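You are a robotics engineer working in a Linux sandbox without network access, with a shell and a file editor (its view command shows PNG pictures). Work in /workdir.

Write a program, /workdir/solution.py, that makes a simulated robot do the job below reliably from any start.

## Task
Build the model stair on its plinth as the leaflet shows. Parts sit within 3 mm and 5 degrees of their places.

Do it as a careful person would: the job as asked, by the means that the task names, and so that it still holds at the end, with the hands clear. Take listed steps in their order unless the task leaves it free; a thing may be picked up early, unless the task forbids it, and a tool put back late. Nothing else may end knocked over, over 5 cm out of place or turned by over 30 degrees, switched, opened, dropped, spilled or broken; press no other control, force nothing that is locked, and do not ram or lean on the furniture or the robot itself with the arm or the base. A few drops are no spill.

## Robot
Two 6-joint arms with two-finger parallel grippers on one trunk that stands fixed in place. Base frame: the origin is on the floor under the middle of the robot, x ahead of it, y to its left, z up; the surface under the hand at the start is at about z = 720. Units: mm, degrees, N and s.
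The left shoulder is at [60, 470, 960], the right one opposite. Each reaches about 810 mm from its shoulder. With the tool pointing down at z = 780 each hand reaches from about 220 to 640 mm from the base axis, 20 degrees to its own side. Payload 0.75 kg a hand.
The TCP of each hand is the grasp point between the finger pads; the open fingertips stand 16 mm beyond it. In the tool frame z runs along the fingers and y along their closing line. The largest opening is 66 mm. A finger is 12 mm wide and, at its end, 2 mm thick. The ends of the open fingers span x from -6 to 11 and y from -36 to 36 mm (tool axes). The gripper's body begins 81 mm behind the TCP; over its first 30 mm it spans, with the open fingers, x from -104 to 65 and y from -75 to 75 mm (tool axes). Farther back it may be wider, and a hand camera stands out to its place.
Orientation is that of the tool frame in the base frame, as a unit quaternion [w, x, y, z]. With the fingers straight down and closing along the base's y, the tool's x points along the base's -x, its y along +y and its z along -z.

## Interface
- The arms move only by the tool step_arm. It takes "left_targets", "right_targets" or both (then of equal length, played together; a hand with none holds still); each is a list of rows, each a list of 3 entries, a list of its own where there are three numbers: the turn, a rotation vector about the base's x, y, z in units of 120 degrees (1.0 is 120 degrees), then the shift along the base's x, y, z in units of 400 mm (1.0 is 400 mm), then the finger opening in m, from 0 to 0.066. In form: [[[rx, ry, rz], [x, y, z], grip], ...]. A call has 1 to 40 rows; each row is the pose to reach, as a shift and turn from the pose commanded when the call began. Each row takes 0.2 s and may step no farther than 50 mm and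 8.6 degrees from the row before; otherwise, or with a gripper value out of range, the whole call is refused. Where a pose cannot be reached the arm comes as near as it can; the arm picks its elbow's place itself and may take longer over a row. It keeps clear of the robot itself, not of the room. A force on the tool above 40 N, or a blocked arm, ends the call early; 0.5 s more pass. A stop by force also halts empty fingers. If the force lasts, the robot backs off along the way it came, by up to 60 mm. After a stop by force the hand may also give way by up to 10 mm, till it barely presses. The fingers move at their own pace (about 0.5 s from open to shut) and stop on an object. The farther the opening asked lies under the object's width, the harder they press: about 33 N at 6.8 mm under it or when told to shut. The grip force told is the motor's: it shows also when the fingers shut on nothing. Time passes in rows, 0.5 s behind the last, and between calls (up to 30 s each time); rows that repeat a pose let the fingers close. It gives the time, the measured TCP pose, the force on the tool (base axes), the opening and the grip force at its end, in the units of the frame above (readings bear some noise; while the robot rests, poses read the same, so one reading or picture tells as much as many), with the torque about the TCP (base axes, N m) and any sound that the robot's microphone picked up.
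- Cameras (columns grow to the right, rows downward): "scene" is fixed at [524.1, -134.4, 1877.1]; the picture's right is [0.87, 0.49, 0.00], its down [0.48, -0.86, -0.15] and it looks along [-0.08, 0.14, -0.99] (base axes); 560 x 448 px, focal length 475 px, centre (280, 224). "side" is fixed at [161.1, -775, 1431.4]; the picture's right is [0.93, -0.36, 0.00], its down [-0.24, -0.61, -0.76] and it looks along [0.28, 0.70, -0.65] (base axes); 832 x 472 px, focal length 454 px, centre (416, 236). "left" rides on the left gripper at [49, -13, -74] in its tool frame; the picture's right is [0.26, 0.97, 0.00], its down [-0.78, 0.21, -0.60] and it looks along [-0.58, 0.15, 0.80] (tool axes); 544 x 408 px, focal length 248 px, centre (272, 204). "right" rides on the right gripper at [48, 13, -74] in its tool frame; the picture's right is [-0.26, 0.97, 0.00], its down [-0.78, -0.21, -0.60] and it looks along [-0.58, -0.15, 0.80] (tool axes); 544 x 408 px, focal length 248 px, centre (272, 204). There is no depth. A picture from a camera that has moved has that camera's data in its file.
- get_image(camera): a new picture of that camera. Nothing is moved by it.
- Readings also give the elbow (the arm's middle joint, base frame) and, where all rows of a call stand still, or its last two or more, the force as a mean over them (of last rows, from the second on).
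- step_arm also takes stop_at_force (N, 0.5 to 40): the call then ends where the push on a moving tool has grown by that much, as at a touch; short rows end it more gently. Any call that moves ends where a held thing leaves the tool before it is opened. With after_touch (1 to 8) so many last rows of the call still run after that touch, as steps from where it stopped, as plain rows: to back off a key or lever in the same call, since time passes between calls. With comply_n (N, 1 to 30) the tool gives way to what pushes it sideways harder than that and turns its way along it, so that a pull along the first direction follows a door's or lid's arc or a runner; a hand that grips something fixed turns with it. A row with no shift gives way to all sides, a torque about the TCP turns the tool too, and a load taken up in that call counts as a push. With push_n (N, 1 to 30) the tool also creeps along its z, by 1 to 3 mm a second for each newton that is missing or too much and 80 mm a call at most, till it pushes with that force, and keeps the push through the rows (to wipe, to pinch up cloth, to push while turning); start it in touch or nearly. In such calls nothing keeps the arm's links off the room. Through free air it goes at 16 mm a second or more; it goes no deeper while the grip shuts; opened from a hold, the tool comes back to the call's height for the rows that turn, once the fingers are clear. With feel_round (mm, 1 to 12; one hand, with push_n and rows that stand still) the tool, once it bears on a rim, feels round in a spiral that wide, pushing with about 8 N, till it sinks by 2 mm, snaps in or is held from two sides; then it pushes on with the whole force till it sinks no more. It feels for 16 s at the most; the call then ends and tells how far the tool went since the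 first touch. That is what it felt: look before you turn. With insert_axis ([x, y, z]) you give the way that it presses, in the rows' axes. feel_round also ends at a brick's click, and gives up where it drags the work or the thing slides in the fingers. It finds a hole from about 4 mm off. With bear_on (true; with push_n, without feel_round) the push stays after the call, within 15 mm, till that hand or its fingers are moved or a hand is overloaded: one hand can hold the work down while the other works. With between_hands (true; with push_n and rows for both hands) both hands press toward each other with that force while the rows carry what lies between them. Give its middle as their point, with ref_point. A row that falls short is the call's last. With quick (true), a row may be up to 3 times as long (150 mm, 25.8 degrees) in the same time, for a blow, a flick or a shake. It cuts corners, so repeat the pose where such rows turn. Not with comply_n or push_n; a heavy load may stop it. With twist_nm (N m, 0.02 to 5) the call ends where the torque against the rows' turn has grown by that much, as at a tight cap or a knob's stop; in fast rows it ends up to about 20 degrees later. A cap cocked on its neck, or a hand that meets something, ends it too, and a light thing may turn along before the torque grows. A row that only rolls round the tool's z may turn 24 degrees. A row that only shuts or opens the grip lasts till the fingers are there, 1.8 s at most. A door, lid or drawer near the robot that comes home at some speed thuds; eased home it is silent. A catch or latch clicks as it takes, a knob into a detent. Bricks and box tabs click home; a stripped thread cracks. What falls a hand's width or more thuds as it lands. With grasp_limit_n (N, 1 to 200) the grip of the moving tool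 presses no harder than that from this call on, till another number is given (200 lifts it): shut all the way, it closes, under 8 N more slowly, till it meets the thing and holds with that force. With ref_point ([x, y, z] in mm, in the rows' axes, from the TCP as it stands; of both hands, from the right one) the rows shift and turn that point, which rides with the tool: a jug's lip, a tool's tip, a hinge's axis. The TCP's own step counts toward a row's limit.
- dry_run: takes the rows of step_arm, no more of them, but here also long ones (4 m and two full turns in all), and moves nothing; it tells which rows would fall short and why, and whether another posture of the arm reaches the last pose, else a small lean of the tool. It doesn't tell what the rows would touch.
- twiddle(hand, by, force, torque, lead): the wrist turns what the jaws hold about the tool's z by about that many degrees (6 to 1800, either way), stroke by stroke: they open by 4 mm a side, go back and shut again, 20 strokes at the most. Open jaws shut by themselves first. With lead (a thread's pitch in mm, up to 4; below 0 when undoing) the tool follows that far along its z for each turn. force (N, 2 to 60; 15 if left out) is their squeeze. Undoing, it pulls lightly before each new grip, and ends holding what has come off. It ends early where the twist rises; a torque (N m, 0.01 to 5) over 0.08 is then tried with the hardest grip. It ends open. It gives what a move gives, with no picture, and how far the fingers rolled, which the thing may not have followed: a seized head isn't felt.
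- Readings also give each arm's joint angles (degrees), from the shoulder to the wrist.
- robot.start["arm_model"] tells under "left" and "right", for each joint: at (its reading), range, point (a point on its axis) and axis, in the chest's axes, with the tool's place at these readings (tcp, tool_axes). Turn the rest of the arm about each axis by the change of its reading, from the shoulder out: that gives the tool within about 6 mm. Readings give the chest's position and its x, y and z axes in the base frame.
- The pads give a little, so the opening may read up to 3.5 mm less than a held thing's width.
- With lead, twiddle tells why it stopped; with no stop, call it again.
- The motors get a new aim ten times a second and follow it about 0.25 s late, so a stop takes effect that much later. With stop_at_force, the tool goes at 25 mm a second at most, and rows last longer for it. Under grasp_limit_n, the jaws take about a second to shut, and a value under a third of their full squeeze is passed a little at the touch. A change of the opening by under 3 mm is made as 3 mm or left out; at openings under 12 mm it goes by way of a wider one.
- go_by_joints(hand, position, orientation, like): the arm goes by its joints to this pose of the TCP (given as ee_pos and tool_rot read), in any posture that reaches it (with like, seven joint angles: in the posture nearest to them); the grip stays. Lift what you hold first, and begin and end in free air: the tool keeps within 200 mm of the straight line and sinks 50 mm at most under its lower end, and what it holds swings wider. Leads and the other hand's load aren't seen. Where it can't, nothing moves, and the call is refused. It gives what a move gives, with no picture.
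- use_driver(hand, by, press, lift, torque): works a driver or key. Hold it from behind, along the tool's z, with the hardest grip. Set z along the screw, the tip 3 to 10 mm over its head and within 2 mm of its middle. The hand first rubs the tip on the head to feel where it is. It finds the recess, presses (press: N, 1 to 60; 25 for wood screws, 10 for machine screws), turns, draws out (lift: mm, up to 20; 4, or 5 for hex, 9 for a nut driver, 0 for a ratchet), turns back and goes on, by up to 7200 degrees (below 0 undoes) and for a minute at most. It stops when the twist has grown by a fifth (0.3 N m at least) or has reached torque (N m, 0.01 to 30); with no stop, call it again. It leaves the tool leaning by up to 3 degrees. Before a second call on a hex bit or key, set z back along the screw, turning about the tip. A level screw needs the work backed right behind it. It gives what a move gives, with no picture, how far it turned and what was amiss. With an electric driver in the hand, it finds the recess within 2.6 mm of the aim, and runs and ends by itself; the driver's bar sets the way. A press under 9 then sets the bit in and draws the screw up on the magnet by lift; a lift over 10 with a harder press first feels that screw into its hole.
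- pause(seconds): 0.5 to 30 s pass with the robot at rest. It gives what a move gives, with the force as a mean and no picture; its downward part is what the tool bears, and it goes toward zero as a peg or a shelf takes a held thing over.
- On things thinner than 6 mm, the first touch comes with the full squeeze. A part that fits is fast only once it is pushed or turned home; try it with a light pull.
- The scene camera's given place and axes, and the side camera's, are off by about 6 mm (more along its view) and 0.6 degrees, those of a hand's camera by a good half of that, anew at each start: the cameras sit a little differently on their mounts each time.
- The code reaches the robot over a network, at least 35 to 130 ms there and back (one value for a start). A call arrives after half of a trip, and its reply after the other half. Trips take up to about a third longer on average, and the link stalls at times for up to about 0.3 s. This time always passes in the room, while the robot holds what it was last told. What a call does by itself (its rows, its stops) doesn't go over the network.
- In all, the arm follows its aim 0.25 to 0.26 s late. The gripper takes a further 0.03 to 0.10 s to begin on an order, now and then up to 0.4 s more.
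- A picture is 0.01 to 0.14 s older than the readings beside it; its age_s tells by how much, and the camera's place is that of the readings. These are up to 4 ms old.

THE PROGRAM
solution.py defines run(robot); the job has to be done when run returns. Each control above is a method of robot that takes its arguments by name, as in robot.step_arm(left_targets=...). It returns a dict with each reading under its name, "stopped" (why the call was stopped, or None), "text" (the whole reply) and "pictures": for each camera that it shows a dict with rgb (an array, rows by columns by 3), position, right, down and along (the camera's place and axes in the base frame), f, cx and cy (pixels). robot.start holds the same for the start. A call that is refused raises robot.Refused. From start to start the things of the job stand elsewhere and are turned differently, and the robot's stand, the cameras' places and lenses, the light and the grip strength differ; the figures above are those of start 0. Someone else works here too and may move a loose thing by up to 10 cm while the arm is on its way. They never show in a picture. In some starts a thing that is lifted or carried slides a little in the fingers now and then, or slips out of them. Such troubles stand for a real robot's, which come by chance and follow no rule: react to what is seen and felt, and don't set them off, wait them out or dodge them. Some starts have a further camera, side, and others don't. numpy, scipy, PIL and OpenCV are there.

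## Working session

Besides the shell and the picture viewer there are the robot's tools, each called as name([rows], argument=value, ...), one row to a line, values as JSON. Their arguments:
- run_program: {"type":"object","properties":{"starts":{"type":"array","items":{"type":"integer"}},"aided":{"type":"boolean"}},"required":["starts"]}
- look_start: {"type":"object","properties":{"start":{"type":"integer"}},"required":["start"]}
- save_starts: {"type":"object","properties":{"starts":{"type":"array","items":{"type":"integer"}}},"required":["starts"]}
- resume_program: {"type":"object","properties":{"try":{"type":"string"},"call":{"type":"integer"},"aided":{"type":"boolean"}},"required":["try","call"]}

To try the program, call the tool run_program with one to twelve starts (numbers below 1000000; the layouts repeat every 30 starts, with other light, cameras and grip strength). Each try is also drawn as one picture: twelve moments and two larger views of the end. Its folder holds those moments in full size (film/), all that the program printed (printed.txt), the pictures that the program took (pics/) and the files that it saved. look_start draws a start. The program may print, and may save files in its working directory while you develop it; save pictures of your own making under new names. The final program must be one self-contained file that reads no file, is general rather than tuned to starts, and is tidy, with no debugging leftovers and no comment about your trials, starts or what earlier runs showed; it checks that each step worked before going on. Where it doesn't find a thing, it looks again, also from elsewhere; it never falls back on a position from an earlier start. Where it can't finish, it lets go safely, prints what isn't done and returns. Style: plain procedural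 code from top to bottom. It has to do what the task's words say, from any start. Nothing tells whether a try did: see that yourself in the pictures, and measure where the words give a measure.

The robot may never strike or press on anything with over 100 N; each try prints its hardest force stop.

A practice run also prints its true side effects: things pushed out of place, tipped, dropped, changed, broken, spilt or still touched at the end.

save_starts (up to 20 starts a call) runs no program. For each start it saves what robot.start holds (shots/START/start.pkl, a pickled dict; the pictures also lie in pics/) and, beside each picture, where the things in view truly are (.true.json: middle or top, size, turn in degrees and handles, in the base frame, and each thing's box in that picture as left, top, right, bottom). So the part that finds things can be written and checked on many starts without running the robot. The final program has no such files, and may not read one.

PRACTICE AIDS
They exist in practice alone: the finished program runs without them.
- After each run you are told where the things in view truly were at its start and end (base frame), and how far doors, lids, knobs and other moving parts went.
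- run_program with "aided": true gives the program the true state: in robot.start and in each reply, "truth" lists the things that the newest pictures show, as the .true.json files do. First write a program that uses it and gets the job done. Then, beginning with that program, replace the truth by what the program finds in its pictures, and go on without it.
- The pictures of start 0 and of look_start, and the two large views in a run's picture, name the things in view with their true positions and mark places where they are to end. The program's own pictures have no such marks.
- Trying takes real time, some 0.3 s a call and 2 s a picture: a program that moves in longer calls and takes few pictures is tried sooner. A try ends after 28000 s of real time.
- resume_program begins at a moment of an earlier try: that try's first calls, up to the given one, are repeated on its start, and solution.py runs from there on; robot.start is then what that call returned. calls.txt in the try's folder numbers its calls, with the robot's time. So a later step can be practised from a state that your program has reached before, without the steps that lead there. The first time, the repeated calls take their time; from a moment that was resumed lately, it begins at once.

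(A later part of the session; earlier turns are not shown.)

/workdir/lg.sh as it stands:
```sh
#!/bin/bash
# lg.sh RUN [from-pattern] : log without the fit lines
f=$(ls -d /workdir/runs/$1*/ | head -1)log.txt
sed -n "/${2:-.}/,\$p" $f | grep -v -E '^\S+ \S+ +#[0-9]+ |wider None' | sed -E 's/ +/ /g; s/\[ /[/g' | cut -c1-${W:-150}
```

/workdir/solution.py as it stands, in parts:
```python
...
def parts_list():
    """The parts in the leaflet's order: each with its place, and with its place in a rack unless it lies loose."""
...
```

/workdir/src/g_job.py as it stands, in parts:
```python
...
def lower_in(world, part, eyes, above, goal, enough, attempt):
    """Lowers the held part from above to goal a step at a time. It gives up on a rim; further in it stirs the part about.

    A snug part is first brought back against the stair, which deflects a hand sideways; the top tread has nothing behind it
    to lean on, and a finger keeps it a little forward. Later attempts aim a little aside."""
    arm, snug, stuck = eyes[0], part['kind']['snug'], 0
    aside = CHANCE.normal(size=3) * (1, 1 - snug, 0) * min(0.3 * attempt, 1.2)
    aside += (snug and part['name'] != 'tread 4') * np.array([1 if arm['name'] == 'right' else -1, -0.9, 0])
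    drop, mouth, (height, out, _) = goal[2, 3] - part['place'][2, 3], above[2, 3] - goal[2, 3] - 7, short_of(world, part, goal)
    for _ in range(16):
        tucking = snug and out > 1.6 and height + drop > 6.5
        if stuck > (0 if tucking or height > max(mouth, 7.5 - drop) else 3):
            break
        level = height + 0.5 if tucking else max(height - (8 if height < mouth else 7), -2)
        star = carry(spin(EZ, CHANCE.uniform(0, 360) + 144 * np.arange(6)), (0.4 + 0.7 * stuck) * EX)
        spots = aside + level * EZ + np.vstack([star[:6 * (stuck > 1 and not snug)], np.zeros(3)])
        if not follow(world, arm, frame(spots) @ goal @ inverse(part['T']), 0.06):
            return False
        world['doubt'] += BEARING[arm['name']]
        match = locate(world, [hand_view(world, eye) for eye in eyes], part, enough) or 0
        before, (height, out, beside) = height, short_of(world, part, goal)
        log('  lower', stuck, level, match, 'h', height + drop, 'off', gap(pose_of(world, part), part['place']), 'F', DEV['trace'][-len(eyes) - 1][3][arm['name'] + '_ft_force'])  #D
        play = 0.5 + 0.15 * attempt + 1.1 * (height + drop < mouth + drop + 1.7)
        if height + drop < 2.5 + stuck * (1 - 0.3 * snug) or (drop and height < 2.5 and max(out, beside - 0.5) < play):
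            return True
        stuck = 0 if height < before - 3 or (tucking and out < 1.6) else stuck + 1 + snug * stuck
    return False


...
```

```bash
cd /workdir; cat src/f_look.py; cat devhook.py build.py sm.py f.sh
```

```text
# ---------------------------------------------------------------- looking
# One Kalman filter holds the errors of both arms and, in its last six places, that of the part in question.

PART = slice(48, 54)
FIT_FLOOR = variances(0.12, 0.12, 0.12, 0.06, 0.06, 0.06)
ASTRAY = block_diag(*[np.zeros((18, 18)), variances(1.5, 1.5, 1.5, 0.5, 0.5, 0.5)] * 2, np.zeros((6, 6)))
SLID = block_diag(np.zeros((48, 48)), variances(4, 0.8, 4, 0.6, 6, 0.6))
SHIFTED = block_diag(np.zeros((48, 48)), variances(4, 4, 2, 2, 2, 4))
BEARING = {name: block_diag(np.kron(np.diag(side), variances(*[0] * 18, 0.3, 0.3, 0.3, 0.1, 0.1, 0.1)),
                            variances(0.4, 0.1, 0.4, 0.3, 0.7, 0.3)) for name, side in zip(SHOULDERS, np.eye(2))}
FAIR, GOOD = 0.42, 0.7
LENS = dict(f=248, centre=np.array([271.5, 203.5]), extent=np.array([544, 408]))


def doubt_part(world, *deviations):
    """Takes up a part whose pose is this uncertain: in the tool's axes if it is held, else in the bench's."""
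    world['doubt'][PART] = world['doubt'][:, PART] = 0
    world['doubt'][PART, PART] = variances(*deviations)


def hand_view(world, arm):
    """A new picture from a hand. The pose told with it differs a little from the arm's reading; that skew is noted."""
    picture = world['robot'].get_image(camera=arm['name'])['pictures'][arm['name']]
    T = inverse(frame(SHOULDERS[arm['name']])) @ camera_of(picture) @ inverse(arm['read_mount'])
    arm.update(q=joints_of(T), skew=(arm['skew'] + gap(inverse(arm['read']) @ T, np.eye(4))) / 2)
    return dict(view_of(picture, tool(arm) @ arm['mount']), arm=arm)


def edges_in(world, view, part=None, M=np.eye(4)):
    """The edges that a view should show of the part, or else of the plinth, the racks and the stair so far, once moved by M."""
    others = [p for p in world['parts'] if p['T'] is not None and p is not part]
    standing = world['fixed'] + [(p['kind']['form'], p['T']) for p in others if p['done']]
    loose = [(p['kind']['form'], pose_of(world, p)) for p in others if not p['done']]
    screens = [body for arm in world['arms'].values() for body in arm_bodies(arm)[:2 if arm is view.get('arm') else 5]]
    if part is None:
        return sight(view, [(form, M @ T) for form, T in standing], [], screens + [(form, M @ T) for form, T in loose])
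    return sight(view, [(part['kind']['form'], M @ pose_of(world, part))], standing + loose, screens, 3.0)


def about_of(part):
    return PINCH if part['holder'] else carry(part['T'], part['kind']['middle'])


def shown_by(world, view, part, errors):
    """The frame of the part, or else of the bench, as the view's camera would see it with those errors."""
    arm, T = view['arm'], np.eye(4) if part is None else motion(errors[..., PART], about_of(part)) @ part['T']
    if part is not None and part['holder']:
        holder = world['arms'][part['holder']]
        T = tool_at(holder, holder['q'], errors[..., holder['span']]) @ T
    return view['T'] @ inverse(tool_at(arm, arm['q'], errors[..., arm['span']]) @ arm['mount']) @ T


def spread_in(world, view, part, pivot):
    """How the errors move the part or the bench about pivot in a view, and the covariance of that motion."""
    errors = world['errors']
    slopes = gap(shown_by(world, view, part, errors + 0.01 * np.eye(54)), shown_by(world, view, part, errors), pivot).T / 0.01
    return slopes, slopes @ world['doubt'] @ slopes.T + FIT_FLOOR


def correct(world, edges, part, pose):
    """Corrects all beliefs by edges that were drawn for the part, or else the bench, at a pose that nearly fits their view."""
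    view, errors, pivot = edges['view'], world['errors'], edges['points'].mean(0)
    slopes, spread = spread_in(world, view, part, pivot)
    mean = gap(shown_by(world, view, part, errors), pose, pivot)
    x, left, match = settle([edges], pivot, spread, widths=(1.3, 0.8), mean=mean)
    shot(view, edges, motion(x, pivot), part and part['name'], match, x - mean, left, spread)  #D
    if match < FAIR:
        return
    gain, fitted, e = world['doubt'] @ slopes.T @ np.linalg.inv(spread), motion(x, pivot) @ pose, errors
    for _ in range(3):
        e = errors + gain @ (gap(fitted, shown_by(world, view, part, e), pivot) + slopes @ (e - errors))
    errors[:] = e
    world['doubt'] -= gain @ (spread - left) @ gain.T
    world['doubt'] = (world['doubt'] + world['doubt'].T) / 2
    if part is not None:
        part['T'] = motion(errors[PART], about_of(part)) @ part['T']
        errors[PART] = 0


def locate(world, views, part=None, enough=GOOD):
    """Fits the part, or else the standing things, to the hands' views and corrects all beliefs.

    Where they don't match well enough it searches more widely. Gives how well they match, or None if they should not show."""
    for view in views:
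        view['T'] = tool(view['arm']) @ view['arm']['mount']
    sets = [edges for edges in (edges_in(world, view, part) for view in views) if edges['weight'].sum() > 8]
    if not sets:
        return None
    pivot, doubt, best = np.vstack([edges['points'] for edges in sets]).mean(0), world['doubt'], None
    for wider, enough in ((0, enough), (1, FAIR + 0.1), (7, 0))[:2 if part is None else 3]:
        world['doubt'] = doubt + wider * (ASTRAY if part is None else SLID if part['holder'] else SHIFTED)
        spread = np.mean([spread_in(world, edges['view'], part, pivot)[1] for edges in sets], 0)
        M = motion(seek(sets, pivot, spread)[0], pivot)
        moved = [edges_in(world, edges['view'], part, M) for edges in sets]
        moved = [edges for edges in moved if edges['weight'].sum() > 8]
        match = settle(moved, pivot, spread, widths=(1.3, 0.8))[2] if moved else 0
        if best is None or match > max(best[0] + 0.07, FAIR):
            best = match, M, moved, world['doubt']
        if wider: log('   wider', part and part['name'], best[0], match, gap(M, np.eye(4), pivot))  #D
        if best[0] > enough:
            break
    match, M, moved, world['doubt'] = best
    pose = M if part is None else M @ pose_of(world, part)
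    for edges in moved:
        correct(world, edges, part, pose)
    return match


def look(world, arms, part=None, enough=GOOD):
    """Takes a picture with each of the arms and finds in them the standing things, then the part; gives the last match."""
    views = [hand_view(world, arm) for arm in arms]
    matches = [locate(world, [view], None, enough) for view in views]
    return matches[0] if part is None else locate(world, views, part, enough)


def amiss(world, view, part):
    """Whether a view should show the part well where it is believed to be, but does not."""
    edges, spread = edges_in(world, view, part), variances(0.5, 0.5, 0.5, 0.3, 0.3, 0.3)
    return edges['weight'].sum() > 25 and settle([edges], edges['points'].mean(0), spread, widths=(1.3, 0.8))[2] < 0.3


def telling(world, arm, part, pivot):
    """The information that the arm's picture would give on the part's shift and turn about pivot, relative to the stair."""
    view = dict(LENS, T=tool(arm) @ arm['mount'], arm=arm)
    spread = FIT_FLOOR
    for edges, known in ((edges_in(world, view, part), variances(50, 50, 50, 50, 50, 50)),
                         (edges_in(world, view), variances(0.6, 0.6, 0.6, 0.2, 0.2, 0.2))):
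        slopes = slopes_of(view, edges['points'], edges['across'], pivot)[edges['sure']]
        spread = spread + np.linalg.inv(np.linalg.inv(known) + slopes.T @ slopes / 6)
    return np.linalg.inv(spread)


def watch_post(world, part, pose, last):
    """Joint angles from which the free hand best sees the held part at pose, on its way to last; the best first."""
    arm, kind = world['arms'][part['holder']], part['kind']
    watcher, grasp = other_arm(world, arm), inverse(part['T'])
    there = dict(arm, q=joints_for(arm, pose @ grasp))
    swept = [body for back in (0, BACK_OFF[-1]) for body in arm_bodies(dict(arm, q=joints_for(arm, last @ grasp @ frame(-back * EZ))))]
    feet = carry(pose, kind['feet'])
    points = np.vstack([carry(pose, kind['skin'][::len(kind['skin']) // 24])] + [feet] * 4)
    span, pivot = size(np.ptp(points, axis=0)), feet.mean(0)
    posts = viewpoints(world, watcher, points, (100 + span / 4, 300 + span / 4), part, (), swept)[:14]
    known = np.linalg.inv(variances(3, 3, 3, 3, 3, 3))
    known += telling(dict(world, arms={arm['name']: there, watcher['name']: watcher}), there, part, pivot) / 4
    levers = np.vstack([np.c_[np.eye(3), np.radians(np.cross(foot - pivot, np.eye(3)))] for foot in feet])
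    blurs = []
    for q in posts:
        eye = dict(watcher, q=q, width=WIDEST)
        total = known + telling(dict(world, arms={arm['name']: there, watcher['name']: eye}), eye, part, pivot)
        blurs.append(np.sqrt(np.trace(levers @ np.linalg.inv(total) @ levers.T) / len(feet)))
    log('  posts', np.array(blurs))  #D
    return [posts[k] for k in np.argsort(blurs + 0.01 * np.arange(len(posts)))]


def fit_mount(start, arm):
    """Finds how a camera sits on its hand from the outline of the fingers in its picture."""
    view = view_of(start['pictures'][arm['name']], arm['mount'])
    edges = sight(view, [(BLADES[side], frame(side * arm['width'] / 2 * EY)) for side in (1, -1)], [])
    edges, pivot = some(edges, edges['sure'] & (edges['points'][:, 2] > -31)), arm['mount'][:3, 3]
    x, _, match = seek([edges], pivot, variances(4, 4, 4, 0.3, 0.3, 0.3), grid((12, 1.5), (9, 1.5), (12, 1.5), 0, 0, 0))
    log('mount', arm['name'], x, match)  #D
    if match > 0.4:
        arm['mount'] = inverse(motion(x, pivot)) @ arm['mount']


def scene_view(world):
    picture = world['robot'].get_image(camera='scene')['pictures']['scene']
    return view_of(picture, world.get('scene', camera_of(picture)))


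def fit_bench(world):
    """Finds the plinth and the racks in the scene camera's picture, and sets the bench frame by them."""
    view = scene_view(world)
    camera, base = view['T'], frame((-520, 0, -720))
    for spread, trials in ((variances(60, 60, 6, 0.4, 0.4, 2), grid((200, 8), (240, 8), 0, 0, 0, (4, 4))),
                           (variances(4, 4, 6, 0.4, 0.4, 1), None)):
        edges = sight(dict(view, T=base @ camera), world['fixed'], [(p['kind']['form'], p['T']) for p in world['parts'] if p['racked']])
        x, _, match = seek([edges], np.zeros(3), spread, trials)
        shot(edges['view'], edges, motion(x), 'bench', match, x, _, spread)  #D
        base = inverse(motion(x)) @ base
    world['scene'] = base @ camera
    origin = inverse(base)[:3, 3]
    world['base'] = spin(EZ, turn_of(base)[2]) @ frame((-origin[0], -origin[1], -origin[2]))
    for name, arm in world['arms'].items():
        arm['base'] = world['base'] @ frame(SHOULDERS[name])
    world['furniture'] = [(BENCH_TOP, np.eye(4)), (STAND, world['base'])]
    return match > 0.2


def fit_leaflet(world, view):
    """Finds the leaflet, which stands behind the plinth, by its outline."""
    guess = frame((150, 220, 0))
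    edges = sight(view, [(LEAFLET, guess)], [])
    edges = some(edges, carry(inverse(guess), edges['points']) @ (260, 0, -150) < 100)
    x, _, match = seek([edges], guess[:3, 3], variances(50, 90, 2, 0.3, 0.3, 10), grid((100, 8), (220, 8), 0, 0, 0, (28, 4)))
    shot(view, edges, motion(x, guess[:3, 3]), 'leaflet', match, x, _, _)  #D
    world['furniture'].append((LEAFLET, motion(x, guess[:3, 3]) @ guess))


def traces_of(world, view, part):
    """Where a view has the part's colour, and where it has that colour though nothing known would give it."""
    width, height = view['extent']
    pixels = np.stack(np.meshgrid(np.arange(0.5, width, 2), np.arange(0.5, height, 2)), -1)
    rays, eye = rays_of(view, pixels.reshape(-1, 2)), view['T'][:3, 3]
    arms = [body for arm in world['arms'].values() for body in arm_bodies(arm)[:2 if arm is view.get('arm') else 5]]
    reach, stuff, _ = cast(things(world, part) + arms, eye, rays)
    ground = eye + rays * reach[:, None]
    stuff[(ground[:, 2] < -3) | (ground[:, 0] > 340)] = BLACK
    stuff = cv2.resize(stuff.reshape(pixels.shape[:2]).astype(np.uint8), (width, height), interpolation=cv2.INTER_NEAREST)
    rgb = cv2.GaussianBlur(view['rgb'].astype(np.float32), (0, 0), 0.7)
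    if (stuff == BENCH).mean() > 0.05:
        rgb *= np.array([127, 126, 123]) / np.median(rgb[stuff == BENCH], axis=0)
    bright, yellow = rgb.mean(2), (rgb[..., 1] - rgb[..., 2]) / (rgb.mean(2) + 10)
    if part['kind']['stuff'] == OAK:
        like = np.clip((yellow - 0.2) / 0.12, 0, 1)
    else:
        like = np.clip((bright - 140) / 35, 0, 1) * (np.abs(yellow) < 0.1)
    known = cv2.dilate(np.isin(stuff, (part['kind']['stuff'], BLACK, PAPER)).astype(np.uint8), np.ones((5, 5)))
    return like.astype(np.float32), (like * (1 - known)).astype(np.float32), ground.reshape(*pixels.shape[:2], 3)


def draped(world, part, T):
    """The pose in which the part would come to rest on what lies under it, if let down from above T."""
    kind = part['kind']
    middle, reach = carry(T, kind['middle']), size(kind['middle'] - kind['form']['low']) + 4
    plan_view = np.stack(np.meshgrid(*[np.arange(-reach, reach, 2)] * 2, indexing='ij'), -1)
    rays = np.c_[plan_view.reshape(-1, 2), np.full(plan_view.size // 2, -1e5)]
    heights = 1e5 * (1 - cast(things(world, part), middle * (1, 1, 0) + 1e5 * EZ, rays)[0]).reshape(plan_view.shape[:2])
    tilts = grid(0, 0, 0, (45, 3), (45, 3), 0)
    poses = motion(tilts, middle) @ T
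    points = carry(poses, kind['skin'])
    cells = np.clip(np.round((points - middle + reach)[..., :2] / 2).astype(int), 0, len(heights) - 1)
    lifts = (heights[cells[..., 0], cells[..., 1]] - points[..., 2]).max(1)
    best = (lifts + 0.04 * size(tilts)).argmin()
    return frame(lifts[best] * EZ) @ poses[best]


def fit_ends(world, view, part, T):
    """Slides the handrail along its length until its two ends, which differ, fit a view best; gives the pose and their match."""
    pivot = T[:3, 3]
    for trials in (np.outer(np.arange(-30, 30), np.r_[T[:3, 1], 0, 0, 0]), np.zeros((1, 6))):
        part['T'] = T
        edges = edges_in(world, view, part)
        along = carry(inverse(T), edges['points'])[:, 1] - part['kind']['middle'][1]
        ends = [some(edges, edges['sure'] & (side * along > 105)) for side in (1, -1)]
        ends = [end for end in ends if len(end['points']) > 5]
        if not ends:
            return T, 0
        start = trials[sum(scan(end, pivot, trials, 1.2) for end in ends).argmax()]
        x, _, match = settle(ends, pivot, variances(1, 1, 0.7, 0.3, 0.3, 0.3), start, mean=start)
        T = motion(x, pivot) @ T
    return T, match * (0.5 + len(ends) / 4)


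def candidates(world, view, part, near=None, count=5):
    """Poses in which the part may lie in a view, the best first, each with its score; near is (point, distance)."""
    kind, (like, new, ground) = part['kind'], traces_of(world, view, part)
    weights = new[::2, ::2] ** 2 * (1 if near is None else size((ground - near[0])[..., :2]) < near[1])
    if weights.sum() < 2:
        return []
    inner = kind['form']['low'] + np.outer(np.arange(900), (0.8192, 0.671, 0.5497)) % 1 * (kind['form']['high'] - kind['form']['low'])
    inner, colour, found = inner[depth_in(kind['form'], inner) > 0.5][:60], 0.3 * like + 0.7 * new, []
    square = np.clip(1.5 * carry(spin(EZ, np.arange(0, 360, 15)), EX), -1, 1)
    count = count if len(part['rests']) < 3 else 2
    for rest in part['rests']:
        points, corners = carry(rest, inner), carry(rest, kind['form']['corners'])
        around = (corners.max(0) + corners.min(0) + square * (np.ptp(corners, axis=0) + 12)) / 2
        seeds = ground.reshape(-1, 3)[CHANCE.choice(weights.size, 6000, p=(weights / weights.sum()).ravel())]
        poses = frame(seeds) @ spin(EZ, CHANCE.uniform(0, 360, 6000)) @ frame(-CHANCE.choice(points, 6000) * (1, 1, 0))
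        for step in (4, 2, 0):
            pixels = project(view, carry(poses, points))[0]
            scores, best = sampled(colour, pixels).mean(1) - sampled(new, project(view, carry(poses, around))[0]).mean(1) / 2, []
            left = scores.copy()
            for _ in range(20 if step else count):
                best.append(left.argmax())
                left[size(pixels - pixels[best[-1]]).mean(1) < 0.15 * size(np.ptp(pixels[best[-1]], axis=0))] -= 1
            scores, poses = scores[best], poses[best]
            if step:
                jitter = motion(CHANCE.normal(size=(60, 6)) * step * (1, 1, 0, 0, 0, 1))
                poses = np.vstack([poses, (poses[:, None] @ jitter).reshape(-1, 4, 4)])
        poses = poses[scores > 0.18]
        found += list(np.vstack([poses, poses[:count // 3 + 1] @ spin(EZ, 180)]) @ rest)
    results, kept, yaw = [], part['T'], 12 if size(kind['middle'] - kind['form']['low']) < 35 else 3
    for T in found:
        eye, seen_at = view['T'][:3, 3], carry(T, kind['middle'])
        along = (carry(draped(world, part, T), kind['middle'])[2] - eye[2]) / (seen_at[2] - eye[2])
        T = draped(world, part, frame((seen_at - eye) * (along - 1)) @ T)
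        tilt = 0.5 + 0.3 * np.degrees(np.arccos(min(1, (part['rests'][:, 2, :3] @ T[2, :3]).max())))
        for spread in (variances(5, 5, 1 + tilt / 2, tilt, tilt, yaw), variances(1.5, 1.5, 1, tilt, tilt, 2)):
            part['T'] = T
            edges, pivot, match = edges_in(world, view, part), carry(T, kind['middle']), 0
            if len(edges['points']) > 5:
                x, _, match = seek([edges], pivot, spread)
                T = motion(x, pivot) @ T
        if match and edges['rim'].any() and 'arm' in view:
            match *= 0.6 + 0.6 * settle([some(edges, edges['rim'])], pivot, FIT_FLOOR, x, (0.8,), x)[2]
        if match and part['name'] == 'handrail':
            T, ends = fit_ends(world, view, part, T)
            match *= 0.25 + ends
        results.append((match * sampled(colour, project(view, carry(T[None], inner))[0]).mean(), T))
    part['T'] = kept
    return sorted(results, key=lambda entry: -entry[0])
# development helpers (not part of the final program)
import pickle,time,os
from PIL import Image
np.set_printoptions(precision=2,suppress=True,linewidth=200)
DEV=dict(f=None,calls=0,clock=0,shots=0,trace=[],t0=time.time(),save=True,quiet=False)
def log(*a):
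    if DEV['quiet']: return
    a=[round(float(x),2) if isinstance(x,(float,np.floating)) else x for x in a]
    print('[%d %.0f|%.0f]'%(DEV['calls'],DEV['clock'],time.time()-DEV['t0']),*a,file=DEV['f'],flush=True)
def trace(*a): DEV['trace'].append((DEV['calls'],)+a)
def overlay(view,sets,scale=2,crop=None,M=None):
    im=cv2.resize(np.ascontiguousarray(view['rgb']),None,fx=scale,fy=scale,interpolation=cv2.INTER_CUBIC)
    for e in sets:
        if not len(e['points']): continue
        e=dict(e,view=view)
        px,across,off,match,con=cross_sections(e,np.eye(4) if M is None else M,3)
        pl,m=peaks_of(off,match,con); g=(m*np.exp(-.5*(pl/.8)**2)).max(1)
        for p,gg,su in zip(px,g,e['sure']):
            q=(p+.5)*scale-.5
            if np.abs(q).max()<5000: cv2.circle(im,(int(q[0]*16),int(q[1]*16)),14 if su else 9,((0,255,0) if su else (0,200,255)) if gg>.3 else (255,0,255) if su else (255,150,0),-1,cv2.LINE_AA,4)
    if crop: im=im[int(crop[1]*scale):int(crop[3]*scale),int(crop[0]*scale):int(crop[2]*scale)]
    return im
def shot(view,edges,M,name,quality,x,left,spread):
    if DEV['quiet']: return
    DEV['shots']+=1;n=DEV['shots'];who=view['arm']['name'] if 'arm' in view else 'scene'
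    log('   #%d'%n,who,name,'n',len(edges['points']),'q',quality,'x',x,'sd',np.sqrt(np.diag(left)).round(2))
    if DEV['save']:
        os.makedirs('dbg',exist_ok=True)
        pickle.dump(dict(png=cv2.imencode('.jpg',view['rgb'],[cv2.IMWRITE_JPEG_QUALITY,96,cv2.IMWRITE_JPEG_SAMPLING_FACTOR,cv2.IMWRITE_JPEG_SAMPLING_FACTOR_444])[1],f=view['f'],centre=view['centre'],T=view['T'],M=M,name=name,who=who,q=quality,
            poses=DEV['poses']() if 'poses' in DEV else None,
            edges={k:(v.astype(np.float32) if v.dtype==float else v) for k,v in edges.items() if k!='view'}),open('dbg/%d.pkl'%n,'wb'))
class Proxy:
    def __init__(s,r): s.r=r;s.start=r.start
    def __getattr__(s,n):
        def f(**k):
            DEV['calls']+=1;o=getattr(s.r,n)(**k);DEV['clock']=o.get('clock',DEV['clock'])
            r={a:b for a,b in o.items() if a not in('pictures','text') and not a.startswith('chest')}
            r['cams']={c:{a:b for a,b in p.items() if a!='rgb'} for c,p in (o.get('pictures') or {}).items()} if n=='get_image' else None
            w=DEV.get('world');trace(n,k if n!='step_arm' else {a:len(b) if isinstance(b,list) else b for a,b in k.items()},r,DEV.pop('batch',None),w and {a['name']:(a['held'] and a['held']['name']) for a in w['arms'].values()})
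            return o
        return f
def keep_state(world,tag):
    w={k:v for k,v in world.items() if k not in('robot','fixed','furniture','parts','arms')}
    w['parts']=[{k:v for k,v in p.items() if k not in('kind','place')} for p in world['parts']]
    w['arms']={n:dict(a,held=a['held'] and a['held']['name']) for n,a in world['arms'].items()}
    w['leaflet']=world['furniture'][2][1];w['calls']=DEV['calls']
    os.makedirs('st',exist_ok=True);pickle.dump(w,open('st/%s.pkl'%tag.replace(' ','_'),'wb'));pickle.dump(DEV['trace'],open('trace.pkl','wb'))
    log('STATE',tag,'call',DEV['calls'])
def load_state(world,path):
    w=pickle.load(open(path,'rb'))
    for p,s in zip(world['parts'],w.pop('parts')): p.update(s)
    arms=w.pop('arms');leaf=w.pop('leaflet');DEV['calls']=w.pop('calls');world.update(w)
    for n,a in arms.items():
        a.setdefault('skew',np.zeros(6));a.setdefault('read',links_of(a['q'])[2]);a['errors']=world['errors'][a['span']];a['held']=next((p for p in world['parts'] if p['name']==a['held']),None)
    world['arms']=arms;world['furniture']=[(BENCH_TOP,np.eye(4)),(STAND,world['base']),(LEAFLET,leaf)]
_new_world,_survey,_build_in,_run=new_world,survey,build_in,run
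class Enough(Exception): pass
def new_world(robot):
    DEV['f']=open('log.txt','w');DEV['t0']=time.time()
    if RESUME:
        world=dict(parts=parts_list(),fixed=[(f,np.eye(4)) for f in [PLINTH]+RACKS]);load_state(world,RESUME)
    else: world=_new_world(robot)
    world['robot']=Proxy(robot);DEV['world']=world
    DEV['poses']=lambda:{p['name']:(pose_of(world,p),p['done'],p['holder']) for p in world['parts'] if p['T'] is not None}|{n:(tool(a),a['width'],a['q']) for n,a in world['arms'].items()}
    return world
def survey(world): return bool(RESUME) or _survey(world)
def build_in(world,part):
    keep_state(world,part['name'])
    if [p['name'] for p in world['parts']].index(part['name'])>LAST: raise Enough
    return _build_in(world,part)
def run(robot):
    try: _run(robot);log('FINISHED',[p['name'] for p in DEV['world']['parts'] if not p['done']])
    except Enough: pass
    finally: pickle.dump(DEV['trace'],open('trace.pkl','wb'))
def desc(g,r=None): return ('LEAN %.0f '%size(turn_of(inverse(g)@r)) if r is not None and size(turn_of(inverse(g)@r))>1 else '')+'at %s dir %s cl %s'%(carry(g,[PAD,0,13]).round(0),g[:3,2].round(1),g[:3,1].round(0))
# usage: build.py final | build.py [last_part_index] [state file]
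import sys,glob
text='\n\n'.join(open(f).read() for f in sorted(glob.glob('/workdir/src/*.py')))
if sys.argv[1:2]==['final']:
    text=''.join(l for l in text.splitlines(True) if not l.rstrip().endswith('#D'))
else:
    text+='\n\n'+open('/workdir/devhook.py').read()+'\nLAST=%s\nRESUME=%r\n'%(sys.argv[1] if sys.argv[1:] else 99,glob.glob('/workdir/runs/%s*/st/%s.pkl'%tuple(sys.argv[2:4]))[0] if sys.argv[2:] else None)
    if sys.argv[2:]:
        import pickle;print('resume at call',pickle.load(open(glob.glob('/workdir/runs/%s*/st/%s.pkl'%tuple(sys.argv[2:4]))[0],'rb'))['calls'])
open('/workdir/solution.py','w').write(text);compile(text,'solution.py','exec');print(text.count('\n'),'lines')
import sys,glob,re
for pat in sys.argv[1:]:
  for d in sorted(glob.glob('/workdir/runs/%s*/'%pat)):
    out=[];cur=['survey',0,0,0,0,''];L=open(d+'log.txt').read().splitlines()
    for l in L:
        m=re.match(r'\[(\d+) (\d+)\|(\d+)\] (.*)',l)
        if not m: continue
        c,t=int(m[1]),m[4]
        if t.startswith(('STATE','FINISHED')):
            out.append('%s %d/%d/%d%s'%(cur[0],c-cur[1],cur[2],cur[3],cur[5]))
            cur=[''.join(w[0] if not w.isdigit() else w for w in t.split(' call')[0].split()[1:]),c,0,0,0,'']
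        if t.startswith('  lower'): cur[2]+=1
        if t.startswith('PLAN'): cur[3]+=1
        for k,ch in (('LOST','L'),('STOPPED','F'),('SET DOWN','D'),('EARLY','E'),('scene','s'),('sweep','w'),('PUT','.')):
            if t.startswith(k): cur[5]+=ch
    print(d.split('/')[-2],L[-1][:60]);print('   ',' | '.join(o.rstrip('.') if o.count('.')==1 and o.endswith('.') else o for o in out))
#!/bin/bash
# f.sh RUN from to
W=${W:-150} /workdir/lg.sh $1 "STATE $2" | grep -v -E "${X:-travel|seen|closed|sweep|wider|in hand}" | sed "/STATE ${3:-xx}/q" | sed 's/^\[\([0-9]*\) [0-9|]*\]/\1/; s/ F \[.*//'
```

```bash
cd /workdir; sed -i "s/1.1 \* (height + drop < mouth + drop + 1.7)/1.1 * (height < mouth + 1.7)/" src/g_job.py; sed -i "s/('PUT','.'))/('PUT','.'),('AMISS','A'),('RESEAT','R'))/" sm.py; python3 build.py; OMP_NUM_THREADS=1 python3 -c "
import time;t=time.time()
import solution as s
p=s.parts_list();print(time.time()-t,[len(x['kind']['grasps']) for x in p])"
```

```text
1932 lines
1.5398061275482178 [715, 715, 2512, 2512, 2512, 2512, 1288, 1288, 1288, 1288, 1092, 1036, 3240, 3240, 3240, 3240, 1898, 1024, 1024]
```

run_program(starts=[15,16,17,18,19,20])

```text
start 15: the program ran to its end; ended at 484 s after 122 calls; force stops 0; side effects: none; picture: runs/037_start15/film.png
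truly, at the start (base frame, mm): plain string middle [465.0, -410.0, 790.0], turned -90.0 degrees; bored string middle [525.0, -410.0, 790.0], turned -90.0 degrees; riser middle [465.0, 222.0, 739.0], turned -90.0 degrees; tread middle [302.0, 292.0, 732.0], turned -90.0 degrees; spindle middle [355.0, -335.0, 786.0], turned -90.0 degrees; riser middle [465.0, 184.0, 739.0], turned -90.0 degrees; tread middle [307.0, 200.0, 732.0], turned -86.0 degrees; spindle middle [355.0, -375.0, 786.0], turned -90.0 degrees; riser middle [465.0, 146.0, 739.0], turned -90.0 degrees; tread middle [304.0, 116.0, 732.0], turned -86.0 degrees; spindle middle [355.0, -415.0, 786.0], turned -90.0 degrees; riser middle [465.0, 108.0, 739.0], turned -90.0 degrees; tread middle [302.0, 40.0, 732.0], turned -90.0 degrees; spindle middle [355.0, -455.0, 786.0], turned -90.0 degrees; handrail middle [345.0, -161.0, 728.0], turned -95.0 degrees; short newel post middle [307.0, -530.0, 804.0], turned -90.0 degrees
truly, at the end (base frame, mm): plain string middle [261.0, -221.0, 784.0], turned -107.0 degrees; bored string middle [525.0, -410.0, 790.0], turned -90.0 degrees; riser middle [465.0, 222.0, 739.0], turned -90.0 degrees; tread middle [302.0, 292.0, 732.0], turned -90.0 degrees; spindle middle [355.0, -335.0, 786.0], turned -90.0 degrees; riser middle [465.0, 184.0, 739.0], turned -90.0 degrees; tread middle [307.0, 200.0, 732.0], turned -86.0 degrees; spindle middle [355.0, -375.0, 786.0], turned -90.0 degrees; riser middle [465.0, 146.0, 739.0], turned -90.0 degrees; tread middle [304.0, 116.0, 732.0], turned -86.0 degrees; spindle middle [355.0, -415.0, 786.0], turned -90.0 degrees; riser middle [465.0, 108.0, 739.0], turned -90.0 degrees; tread middle [302.0, 40.0, 732.0],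 turned -90.0 degrees; spindle middle [355.0, -455.0, 786.0], turned -90.0 degrees; handrail middle [345.0, -161.0, 728.0], turned -95.0 degrees; short newel post middle [307.0, -530.0, 804.0], turned -90.0 degrees
Not done: plain string, bored string, riser 1, riser 2, riser 3, riser 4, tread 1, tread 2, tread 3, tread 4, short post, tall post, spindle 1, spindle 2, spindle 3, spindle 4, handrail, lower cap, upper cap

start 16: the program ran to its end; ended at 534 s after 126 calls; force stops 0; side effects: none; picture: runs/037_start16/film.png
truly, at the start (base frame, mm): plain string middle [515.0, -360.0, 790.0], turned -90.0 degrees; bored string middle [575.0, -360.0, 790.0], turned -90.0 degrees; riser middle [515.0, 272.0, 739.0], turned -90.0 degrees; tread middle [356.0, 336.0, 732.0], turned -85.0 degrees; spindle middle [405.0, -285.0, 786.0], turned -90.0 degrees; riser middle [515.0, 234.0, 739.0], turned -90.0 degrees; tread middle [354.0, 251.0, 732.0], turned -81.0 degrees; spindle middle [405.0, -325.0, 786.0], turned -90.0 degrees; riser middle [515.0, 196.0, 739.0], turned -90.0 degrees; tread middle [345.0, 168.0, 732.0], turned -92.0 degrees; spindle middle [405.0, -365.0, 786.0], turned -90.0 degrees; riser middle [515.0, 158.0, 739.0], turned -90.0 degrees; tread middle [352.0, 90.0, 732.0], turned -90.0 degrees; spindle middle [405.0, -405.0, 786.0], turned -90.0 degrees; handrail middle [404.0, -98.0, 728.0], turned -93.0 degrees; short newel post middle [357.0, -480.0, 804.0], turned -90.0 degrees
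truly, at the end (base frame, mm): plain string middle [313.0, -170.0, 784.0], turned 90.0 degrees; bored string middle [575.0, -360.0, 790.0], turned -90.0 degrees; riser middle [515.0, 272.0, 739.0], turned -90.0 degrees; tread middle [356.0, 336.0, 732.0], turned -85.0 degrees; spindle middle [405.0, -285.0, 786.0], turned -90.0 degrees; riser middle [515.0, 234.0, 739.0], turned -90.0 degrees; tread middle [354.0, 251.0, 732.0], turned -81.0 degrees; spindle middle [405.0, -325.0, 786.0], turned -90.0 degrees; riser middle [515.0, 196.0, 739.0], turned -90.0 degrees; tread middle [345.0, 168.0, 732.0], turned -92.0 degrees; spindle middle [405.0, -365.0, 786.0], turned -90.0 degrees; riser middle [515.0, 158.0, 739.0], turned -90.0 degrees; tread middle [352.0, 90.0, 732.0], turned -90.0 degrees; spindle middle [405.0, -405.0, 786.0], turned -90.0 degrees; handrail middle [404.0, -98.0, 728.0], turned -93.0 degrees; short newel post middle [357.0, -480.0, 804.0], turned -90.0 degrees
Not done: plain string, bored string, riser 1, riser 2, riser 3, riser 4, tread 1, tread 2, tread 3, tread 4, short post, tall post, spindle 1, spindle 2, spindle 3, spindle 4, handrail, lower cap, upper cap

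start 17: the program ran to its end; ended at 1841 s after 931 calls; force stops 0; side effects: none; picture: runs/037_start17/film.png
truly, at the start (base frame, mm): plain string middle [465.0, -260.0, 790.0], turned -90.0 degrees; bored string middle [525.0, -260.0, 790.0], turned -90.0 degrees; riser middle [465.0, 372.0, 739.0], turned -90.0 degrees; tread middle [301.0, 439.0, 732.0], turned -91.0 degrees; spindle middle [355.0, -185.0, 786.0], turned -90.0 degrees; riser middle [465.0, 334.0, 739.0], turned -90.0 degrees; tread middle [312.0, 358.0, 732.0], turned -85.0 degrees; spindle middle [355.0, -225.0, 786.0], turned -90.0 degrees; riser middle [465.0, 296.0, 739.0], turned -90.0 degrees; tread middle [305.0, 263.0, 732.0], turned -85.0 degrees; spindle middle [355.0, -265.0, 786.0], turned -90.0 degrees; riser middle [465.0, 258.0, 739.0], turned -90.0 degrees; tread middle [302.0, 190.0, 732.0], turned -90.0 degrees; spindle middle [355.0, -305.0, 786.0], turned -90.0 degrees; handrail middle [321.0, -19.0, 728.0], turned -87.0 degrees; short newel post middle [307.0, -380.0, 804.0], turned -90.0 degrees
truly, at the end (base frame, mm): plain string middle [423.0, 49.0, 796.0], turned -90.0 degrees; bored string middle [507.0, 49.0, 796.0], turned -90.0 degrees; riser middle [465.0, -1.0, 839.0], turned 90.0 degrees; tread middle [465.0, 117.0, 768.0], turned -90.0 degrees; spindle middle [507.0, 117.0, 814.0], turned -11.0 degrees; riser middle [465.0, 43.0, 809.0], turned -91.0 degrees; tread middle [465.0, 74.0, 798.0], turned -90.0 degrees; spindle middle [507.0, 73.0, 844.0], turned -50.0 degrees; riser middle [465.0, 87.0, 779.0], turned 90.0 degrees; tread middle [465.0, 30.0, 828.0], turned -91.0 degrees; spindle middle [507.0, 29.0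, 874.0], turned 10.0 degrees; riser middle [465.0, 131.0, 749.0], turned -90.0 degrees; tread middle [465.0, -15.0, 858.0], turned -91.0 degrees; spindle middle [507.0, -15.0, 904.0], turned -170.0 degrees; handrail middle [507.0, 51.0, 923.0], turned -90.0 degrees; short newel post middle [507.0, 158.0, 804.0], turned -90.0 degrees
The stair is built.

start 18: the program ran to its end; ended at 2190 s after 1251 calls; force stops 1, the hardest at 40 N; side effects: none; picture: runs/037_start18/film.png
truly, at the start (base frame, mm): plain string middle [565.0, -260.0, 790.0], turned -90.0 degrees; bored string middle [625.0, -260.0, 790.0], turned -90.0 degrees; riser middle [565.0, 372.0, 739.0], turned -90.0 degrees; tread middle [396.0, 427.0, 732.0], turned -89.0 degrees; spindle middle [455.0, -185.0, 786.0], turned -90.0 degrees; riser middle [565.0, 334.0, 739.0], turned -90.0 degrees; tread middle [391.0, 348.0, 732.0], turned -88.0 degrees; spindle middle [455.0, -225.0, 786.0], turned -90.0 degrees; riser middle [565.0, 296.0, 739.0], turned -90.0 degrees; tread middle [413.0, 264.0, 732.0], turned -91.0 degrees; spindle middle [455.0, -265.0, 786.0], turned -90.0 degrees; riser middle [565.0, 258.0, 739.0], turned -90.0 degrees; tread middle [402.0, 190.0, 732.0], turned -90.0 degrees; spindle middle [455.0, -305.0, 786.0], turned -90.0 degrees; handrail middle [574.0, -142.0, 728.0], turned -1.0 degrees; short newel post middle [407.0, -380.0, 804.0], turned -90.0 degrees
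truly, at the end (base frame, mm): plain string middle [545.0, 51.0, 792.0], turned -85.0 degrees; bored string middle [611.0, 49.0, 797.0], turned -90.0 degrees; riser middle [567.0, 6.0, 780.0], turned -77.0 degrees; tread middle [396.0, 427.0, 732.0], turned -89.0 degrees; spindle middle [455.0, -185.0, 786.0], turned -90.0 degrees; riser middle [569.0, 43.0, 780.0], turned -90.0 degrees; tread middle [391.0, 348.0, 732.0], turned -88.0 degrees; spindle middle [455.0, -225.0, 786.0], turned -90.0 degrees; riser middle [566.0, 88.0, 768.0], turned -91.0 degrees; tread middle [413.0, 264.0, 732.0], turned -91.0 degrees; spindle middle [455.0, -265.0, 786.0], turned -90.0 degrees; riser middle [565.0, 131.0, 749.0], turned -90.0 degrees; tread middle [395.0, 49.0, 724.0], turned 35.0 degrees; spindle middle [455.0, -305.0, 786.0], turned -90.0 degrees; handrail middle [574.0, -142.0, 728.0], turned -1.0 degrees; short newel post middle [407.0, -380.0, 804.0], turned -90.0 degrees
Not done: plain string, bored string, riser 2, riser 3, tread 1, tread 2, tread 3, tread 4, short post, tall post, spindle 1, spindle 2, spindle 3, spindle 4, handrail, lower cap, upper cap

start 19: the program ran to its end; ended at 2012 s after 1067 calls; force stops 0; side effects: none; picture: runs/037_start19/film.png
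truly, at the start (base frame, mm): plain string middle [465.0, -210.0, 790.0], turned -90.0 degrees; bored string middle [525.0, -210.0, 790.0], turned -90.0 degrees; riser middle [465.0, 422.0, 739.0], turned -90.0 degrees; tread middle [315.0, 479.0, 732.0], turned -90.0 degrees; spindle middle [355.0, -135.0, 786.0], turned -90.0 degrees; riser middle [465.0, 384.0, 739.0], turned -90.0 degrees; tread middle [301.0, 405.0, 732.0], turned -89.0 degrees; spindle middle [355.0, -175.0, 786.0], turned -90.0 degrees; riser middle [465.0, 346.0, 739.0], turned -90.0 degrees; tread middle [312.0, 332.0, 732.0], turned -87.0 degrees; spindle middle [355.0, -215.0, 786.0], turned -90.0 degrees; riser middle [465.0, 308.0, 739.0], turned -90.0 degrees; tread middle [302.0, 240.0, 732.0], turned -90.0 degrees; spindle middle [355.0, -255.0, 786.0], turned -90.0 degrees; handrail middle [340.0, 32.0, 728.0], turned 92.0 degrees; short newel post middle [307.0, -330.0, 804.0], turned -90.0 degrees
truly, at the end (base frame, mm): plain string middle [423.0, 99.0, 797.0], turned -90.0 degrees; bored string middle [507.0, 99.0, 796.0], turned -90.0 degrees; riser middle [465.0, 49.0, 839.0], turned -90.0 degrees; tread middle [466.0, 167.0, 768.0], turned -90.0 degrees; spindle middle [507.0, 167.0, 814.0], turned 8.0 degrees; riser middle [465.0, 93.0, 809.0], turned -90.0 degrees; tread middle [465.0, 123.0, 798.0], turned -90.0 degrees; spindle middle [507.0, 123.0, 844.0], turned -10.0 degrees; riser middle [465.0, 137.0, 779.0], turned -90.0 degrees; tread middle [465.0, 35.0, 858.0], turned -91.0 degrees; spindle middle [507.0, 79.0, 874.0], turned 10.0 degrees; riser middle [465.0, 181.0, 749.0], turned -90.0 degrees; tread middle [465.0, 79.0, 828.0], turned -90.0 degrees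; spindle middle [507.0, 35.0, 904.0], turned 150.0 degrees; handrail middle [507.0, 101.0, 923.0], turned -90.0 degrees; short newel post middle [507.0, 208.0, 804.0], turned -90.0 degrees
The stair is built.

start 20: the program ran to its end; ended at 1709 s after 876 calls; force stops 0; side effects: none; picture: runs/037_start20/film.png
truly, at the start (base frame, mm): plain string middle [465.0, -310.0, 790.0], turned -90.0 degrees; bored string middle [525.0, -310.0, 790.0], turned -90.0 degrees; riser middle [465.0, 322.0, 739.0], turned -90.0 degrees; tread middle [311.0, 388.0, 732.0], turned -90.0 degrees; spindle middle [355.0, -235.0, 786.0], turned -90.0 degrees; riser middle [465.0, 284.0, 739.0], turned -90.0 degrees; tread middle [302.0, 308.0, 732.0], turned -90.0 degrees; spindle middle [355.0, -275.0, 786.0], turned -90.0 degrees; riser middle [465.0, 246.0, 739.0], turned -90.0 degrees; tread middle [309.0, 224.0, 732.0], turned -102.0 degrees; spindle middle [355.0, -315.0, 786.0], turned -90.0 degrees; riser middle [465.0, 208.0, 739.0], turned -90.0 degrees; tread middle [291.0, 139.0, 732.0], turned -93.0 degrees; spindle middle [355.0, -355.0, 786.0], turned -90.0 degrees; handrail middle [366.0, -59.0, 728.0], turned -91.0 degrees; short newel post middle [307.0, -430.0, 804.0], turned -90.0 degrees
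truly, at the end (base frame, mm): plain string middle [423.0, -1.0, 796.0], turned -90.0 degrees; bored string middle [507.0, -1.0, 796.0], turned -90.0 degrees; riser middle [465.0, -51.0, 839.0], turned -90.0 degrees; tread middle [466.0, -20.0, 828.0], turned -90.0 degrees; spindle middle [507.0, 68.0, 814.0], turned -50.0 degrees; riser middle [465.0, -7.0, 809.0], turned -90.0 degrees; tread middle [465.0, 68.0, 768.0], turned -90.0 degrees; spindle middle [507.0, 24.0, 844.0], turned 51.0 degrees; riser middle [465.0, 37.0, 779.0], turned 90.0 degrees; tread middle [466.0, 24.0, 798.0], turned -90.0 degrees; spindle middle [507.0, -20.0, 874.0], turned 11.0 degrees; riser middle [465.0, 81.0, 749.0], turned 90.0 degrees; tread middle [465.0, -64.0, 858.0], turned -91.0 degrees; spindle middle [507.0, -64.0, 904.0], turned -10.0 degrees; handrail middle [507.0, 1.0, 923.0], turned -90.0 degrees; short newel post middle [507.0, 108.0, 804.0], turned -91.0 degrees
The stair is built.
```

```bash
cd /workdir; python3 sm.py 037; X="travel|wider|posts|seen|closed" ./f.sh 037_start15 "plain string" | grep -v '#' | cut -c1-220 | head -70
```

```text
037_start15 [122 484|475] FINISHED ['plain string', 'bored string', 'ris
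    survey 24/0/0 | ps 98/0/5Dswwwwwwwwwwswwwwwwwwww
037_start16 [126 534|504] FINISHED ['plain string', 'bored string', 'ris
    survey 24/0/0 | ps 102/0/5Dswwwwwwwwwwswwwwwwwwww
037_start17 [931 1841|1328] FINISHED []
    survey 24/0/0 | ps 40/3/3 | bs 35/2/2 | r1 43/5/2 | r2 41/5/2 | r3 43/5/2 | r4 41/5/2 | t1 101/6/4 | t2 61/4/3 | t3 54/3/3 | t4 56/3/3 | sp 52/2/3 | tp 36/3/2 | s1 39/3/2 | s2 42/3/2 | s3 45/6/2 | s4 39/4/2 | h 49/6/2 | lc 51/2/3 | uc 39/2/2
037_start18 [1251 2190|1521] FINISHED ['plain string', 'bored string', '
    survey 25/0/0 | ps 91/7/3 | bs 90/9/3 | r1 40/4/2 | r2 39/4/2 | r3 36/3/2 | r4 43/4/2 | t1 887/60/18AD...RF...R...R...A...RRRA...AD...AD...RRRDDD
037_start19 [1067 2012|1390] FINISHED []
    survey 25/0/0 | ps 72/8/2 | bs 54/3/3 | r1 42/5/2 | r2 46/5/2 | r3 43/5/2 | r4 40/4/2 | t1 70/3/4 | t2 71/3/4 | t3 58/3/3 | t4 88/9/3 | sp 69/5/3 | tp 38/3/2 | s1 36/3/2 | s2 36/3/2 | s3 50/4/2 | s4 38/3/2 | h 102/15/3 | lc 36/2/2 | uc 53/1/3
037_start20 [876 1709|1231] FINISHED []
    survey 24/0/0 | ps 34/2/2 | bs 34/2/2 | r1 44/5/2 | r2 38/4/2 | r3 37/3/2 | r4 48/6/2 | t1 55/3/3 | t2 53/3/3 | t3 60/4/3 | t4 70/5/3 | sp 67/4/5 | tp 36/3/2 | s1 40/4/2 | s2 39/4/2 | s3 38/4/2 | s4 35/3/2 | h 49/6/2 | lc 40/2/2 | uc 35/1/2
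24 STATE plain string call 24
24 PLAN plain string 0 0 0.36 right at [0. -15. 79.] dir [0. 0.3 -0.9] cl [1. 0. 0.]
35 in hand 0.51 [0.06 0. 0.05 -0.54 0.3 -0.23] 13.7
35 PLAN plain string 0.12 0 0.02 right at [-0. -15. 79.] dir [-0. 0.3 -0.9] cl [1. -0. -0.]
37 PLAN plain string 1.12 0 0.02 right at [-0. -15. 79.] dir [-0. 0.3 -0.9] cl [1. -0. -0.]
39 PLAN plain string 2.12 0 0.02 right at [-0. -15. 79.] dir [-0. 0.3 -0.9] cl [1. -0. -0.]
41 PLAN plain string 3.12 0 0.02 right at [-0. -15. 79.] dir [-0. 0.3 -0.9] cl [1. -0. -0.]
41 SET DOWN plain string (array([-203.59, -120.45, 0. ]), array([0. , 0. , -16.22]))
50 inspect plain string [0.27 0.2 0.19 0.16 0.16 0.13] [28.31 44.24 8.62] [-214.64 -129.49 8.33]
52 inspect plain string [] [] []
54 scene plain string [(np.float64(0.57), array([-197., -124., -14.])), (np.float64(0.51), array([-207., -133., 94.])), (np.float64(0.5), ar
56 inspect plain string [0.05 0.05 0.04 0.04 0.04 0.04] [28.11 111.3 111.28] [-276.6 -195.84 88.49]
58 inspect plain string [0.27 0.24 0.14 0.12 0.11 0.08] [-142.52 -0.93 0.19] [-227.9 -262.13 72.26]
60 inspect plain string [] [] []
62 sweep plain string [-203.59 -120.45 0. ] [(np.float64(0.17), array([-110., 453., 21.])), (np.float64(0.1), array([-195., 292., 77.])), (n
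64 sweep plain string [-160. -210. 0.] [(np.float64(0.25), array([-207., 427., 28.])), (np.float64(0.2), array([-179., 546., 7.])), (np.floa
67 inspect plain string [] [] []
70 sweep plain string [-160. 0. 0.] [(np.float64(0.16), array([-115., 554., 6.])), (np.float64(0.12), array([-164., 491., 7.])), (np.float64
72 sweep plain string [-50. -210. 0.] [(np.float64(0.04), array([216., -636., 67.])), (np.float64(0.03), array([186., -603., 7.])), (np.floa
74 sweep plain string [-50. 0. 0.] [(np.float64(0.18), array([157., 58., 119.])), (np.float64(0.04), array([296., 126., 198.])), (np.float64
76 sweep plain string [60. -210. 0.] [(np.float64(0.02), array([164., -502., 63.])), (np.float64(0.0), array([252., -595., 58.])), (np.float
78 sweep plain string [60. 0. 0.] [(np.float64(0.07), array([46., 340., 12.])), (np.float64(0.06), array([209., 477., 242.])), (np.float64(0
80 sweep plain string [-160. -420. 0.] [(np.float64(0.13), array([194., -460., 7.])), (np.float64(0.08), array([4., -344., 62.])), (np.float
83 sweep plain string [-160. 210. 0.] [(np.float32(0.0), array([1.62e+11, 3.49e+11, -1.00e+11])), (np.float32(0.0), array([2.76e+11, 3.37e+1
86 sweep plain string [-50. -420. 0.] [(np.float32(0.0), array([9.46e+11, 4.89e+12, -1.00e+11])), (np.float32(0.0), array([1.86e+12, 9.11e+1
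88 scene plain string [(np.float64(0.51), array([-197., -124., -12.])), (np.float64(0.46), array([-203., -119., 76.])), (np.float64(0.46), a
90 inspect plain string [0.17 0.15 0.13 0.13 0.12 0.11] [14.87 71.38 -7.78] [-219.1 -142.65 4.77]
92 inspect plain string [0.41 0.33 0.26 0.22 0.07 0.07] [-5.07 168.57 1.74] [-223.12 -304.16 97.56]
94 inspect plain string [] [] []
96 sweep plain string [-203.59 -120.45 0. ] [(np.float32(0.0), array([1.30e+12, -4.93e+11, -1.00e+11])), (np.float32(0.0), array([5.40e+12, 
99 sweep plain string [-160. -210. 0.] [(np.float32(0.0), array([5.90e+11, -1.06e+12, -1.00e+11])), (np.float32(0.0), array([2.40e+11, -1.07
101 sweep plain string [-160. 0. 0.] [(np.float64(0.41), array([-219., -180., 67.])), (np.float64(0.34), array([-199., -103., -13.])), (np.f
103 inspect plain string [0.07 0.05 0.04 0.04 0.04 0.03] [19.05 32.22 0.23] [-203.26 -79.53 12.85]
105 sweep plain string [-50. -210. 0.] [(np.float64(0.06), array([116., -498., 7.])), (np.float64(0.04), array([241., -483., 6.])), (np.floa
107 sweep plain string [-50. 0. 0.] [(np.float64(0.19), array([172., 64., 130.])), (np.float64(0.1), array([76., 44., 65.])), (np.float64(0.
109 sweep plain string [60. -210. 0.] []
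111 sweep plain string [60. 0. 0.] [(np.float64(0.01), array([161., 99., 27.])), (np.float64(0.01), array([100., 43., 89.])), (np.float64(0.
113 sweep plain string [-160. -420. 0.] [(np.float32(0.0), array([8.36e+10, 2.71e+11, -1.00e+11])), (np.float32(0.0), array([7.81e+10, 2.54e
116 sweep plain string [-160. 210. 0.] [(np.float64(0.32), array([-111., 422., 64.])), (np.float64(0.02), array([-55., 360., 36.])), (np.flo
118 inspect plain string [] [] []
121 sweep plain string [-50. -420. 0.] []
122 FINISHED ['plain string', 'bored string', 'riser 1', 'riser 2', 'riser 3', 'riser 4', 'tread 1', 'tread 2', 'tread 3', 'tread 4', 'short
```

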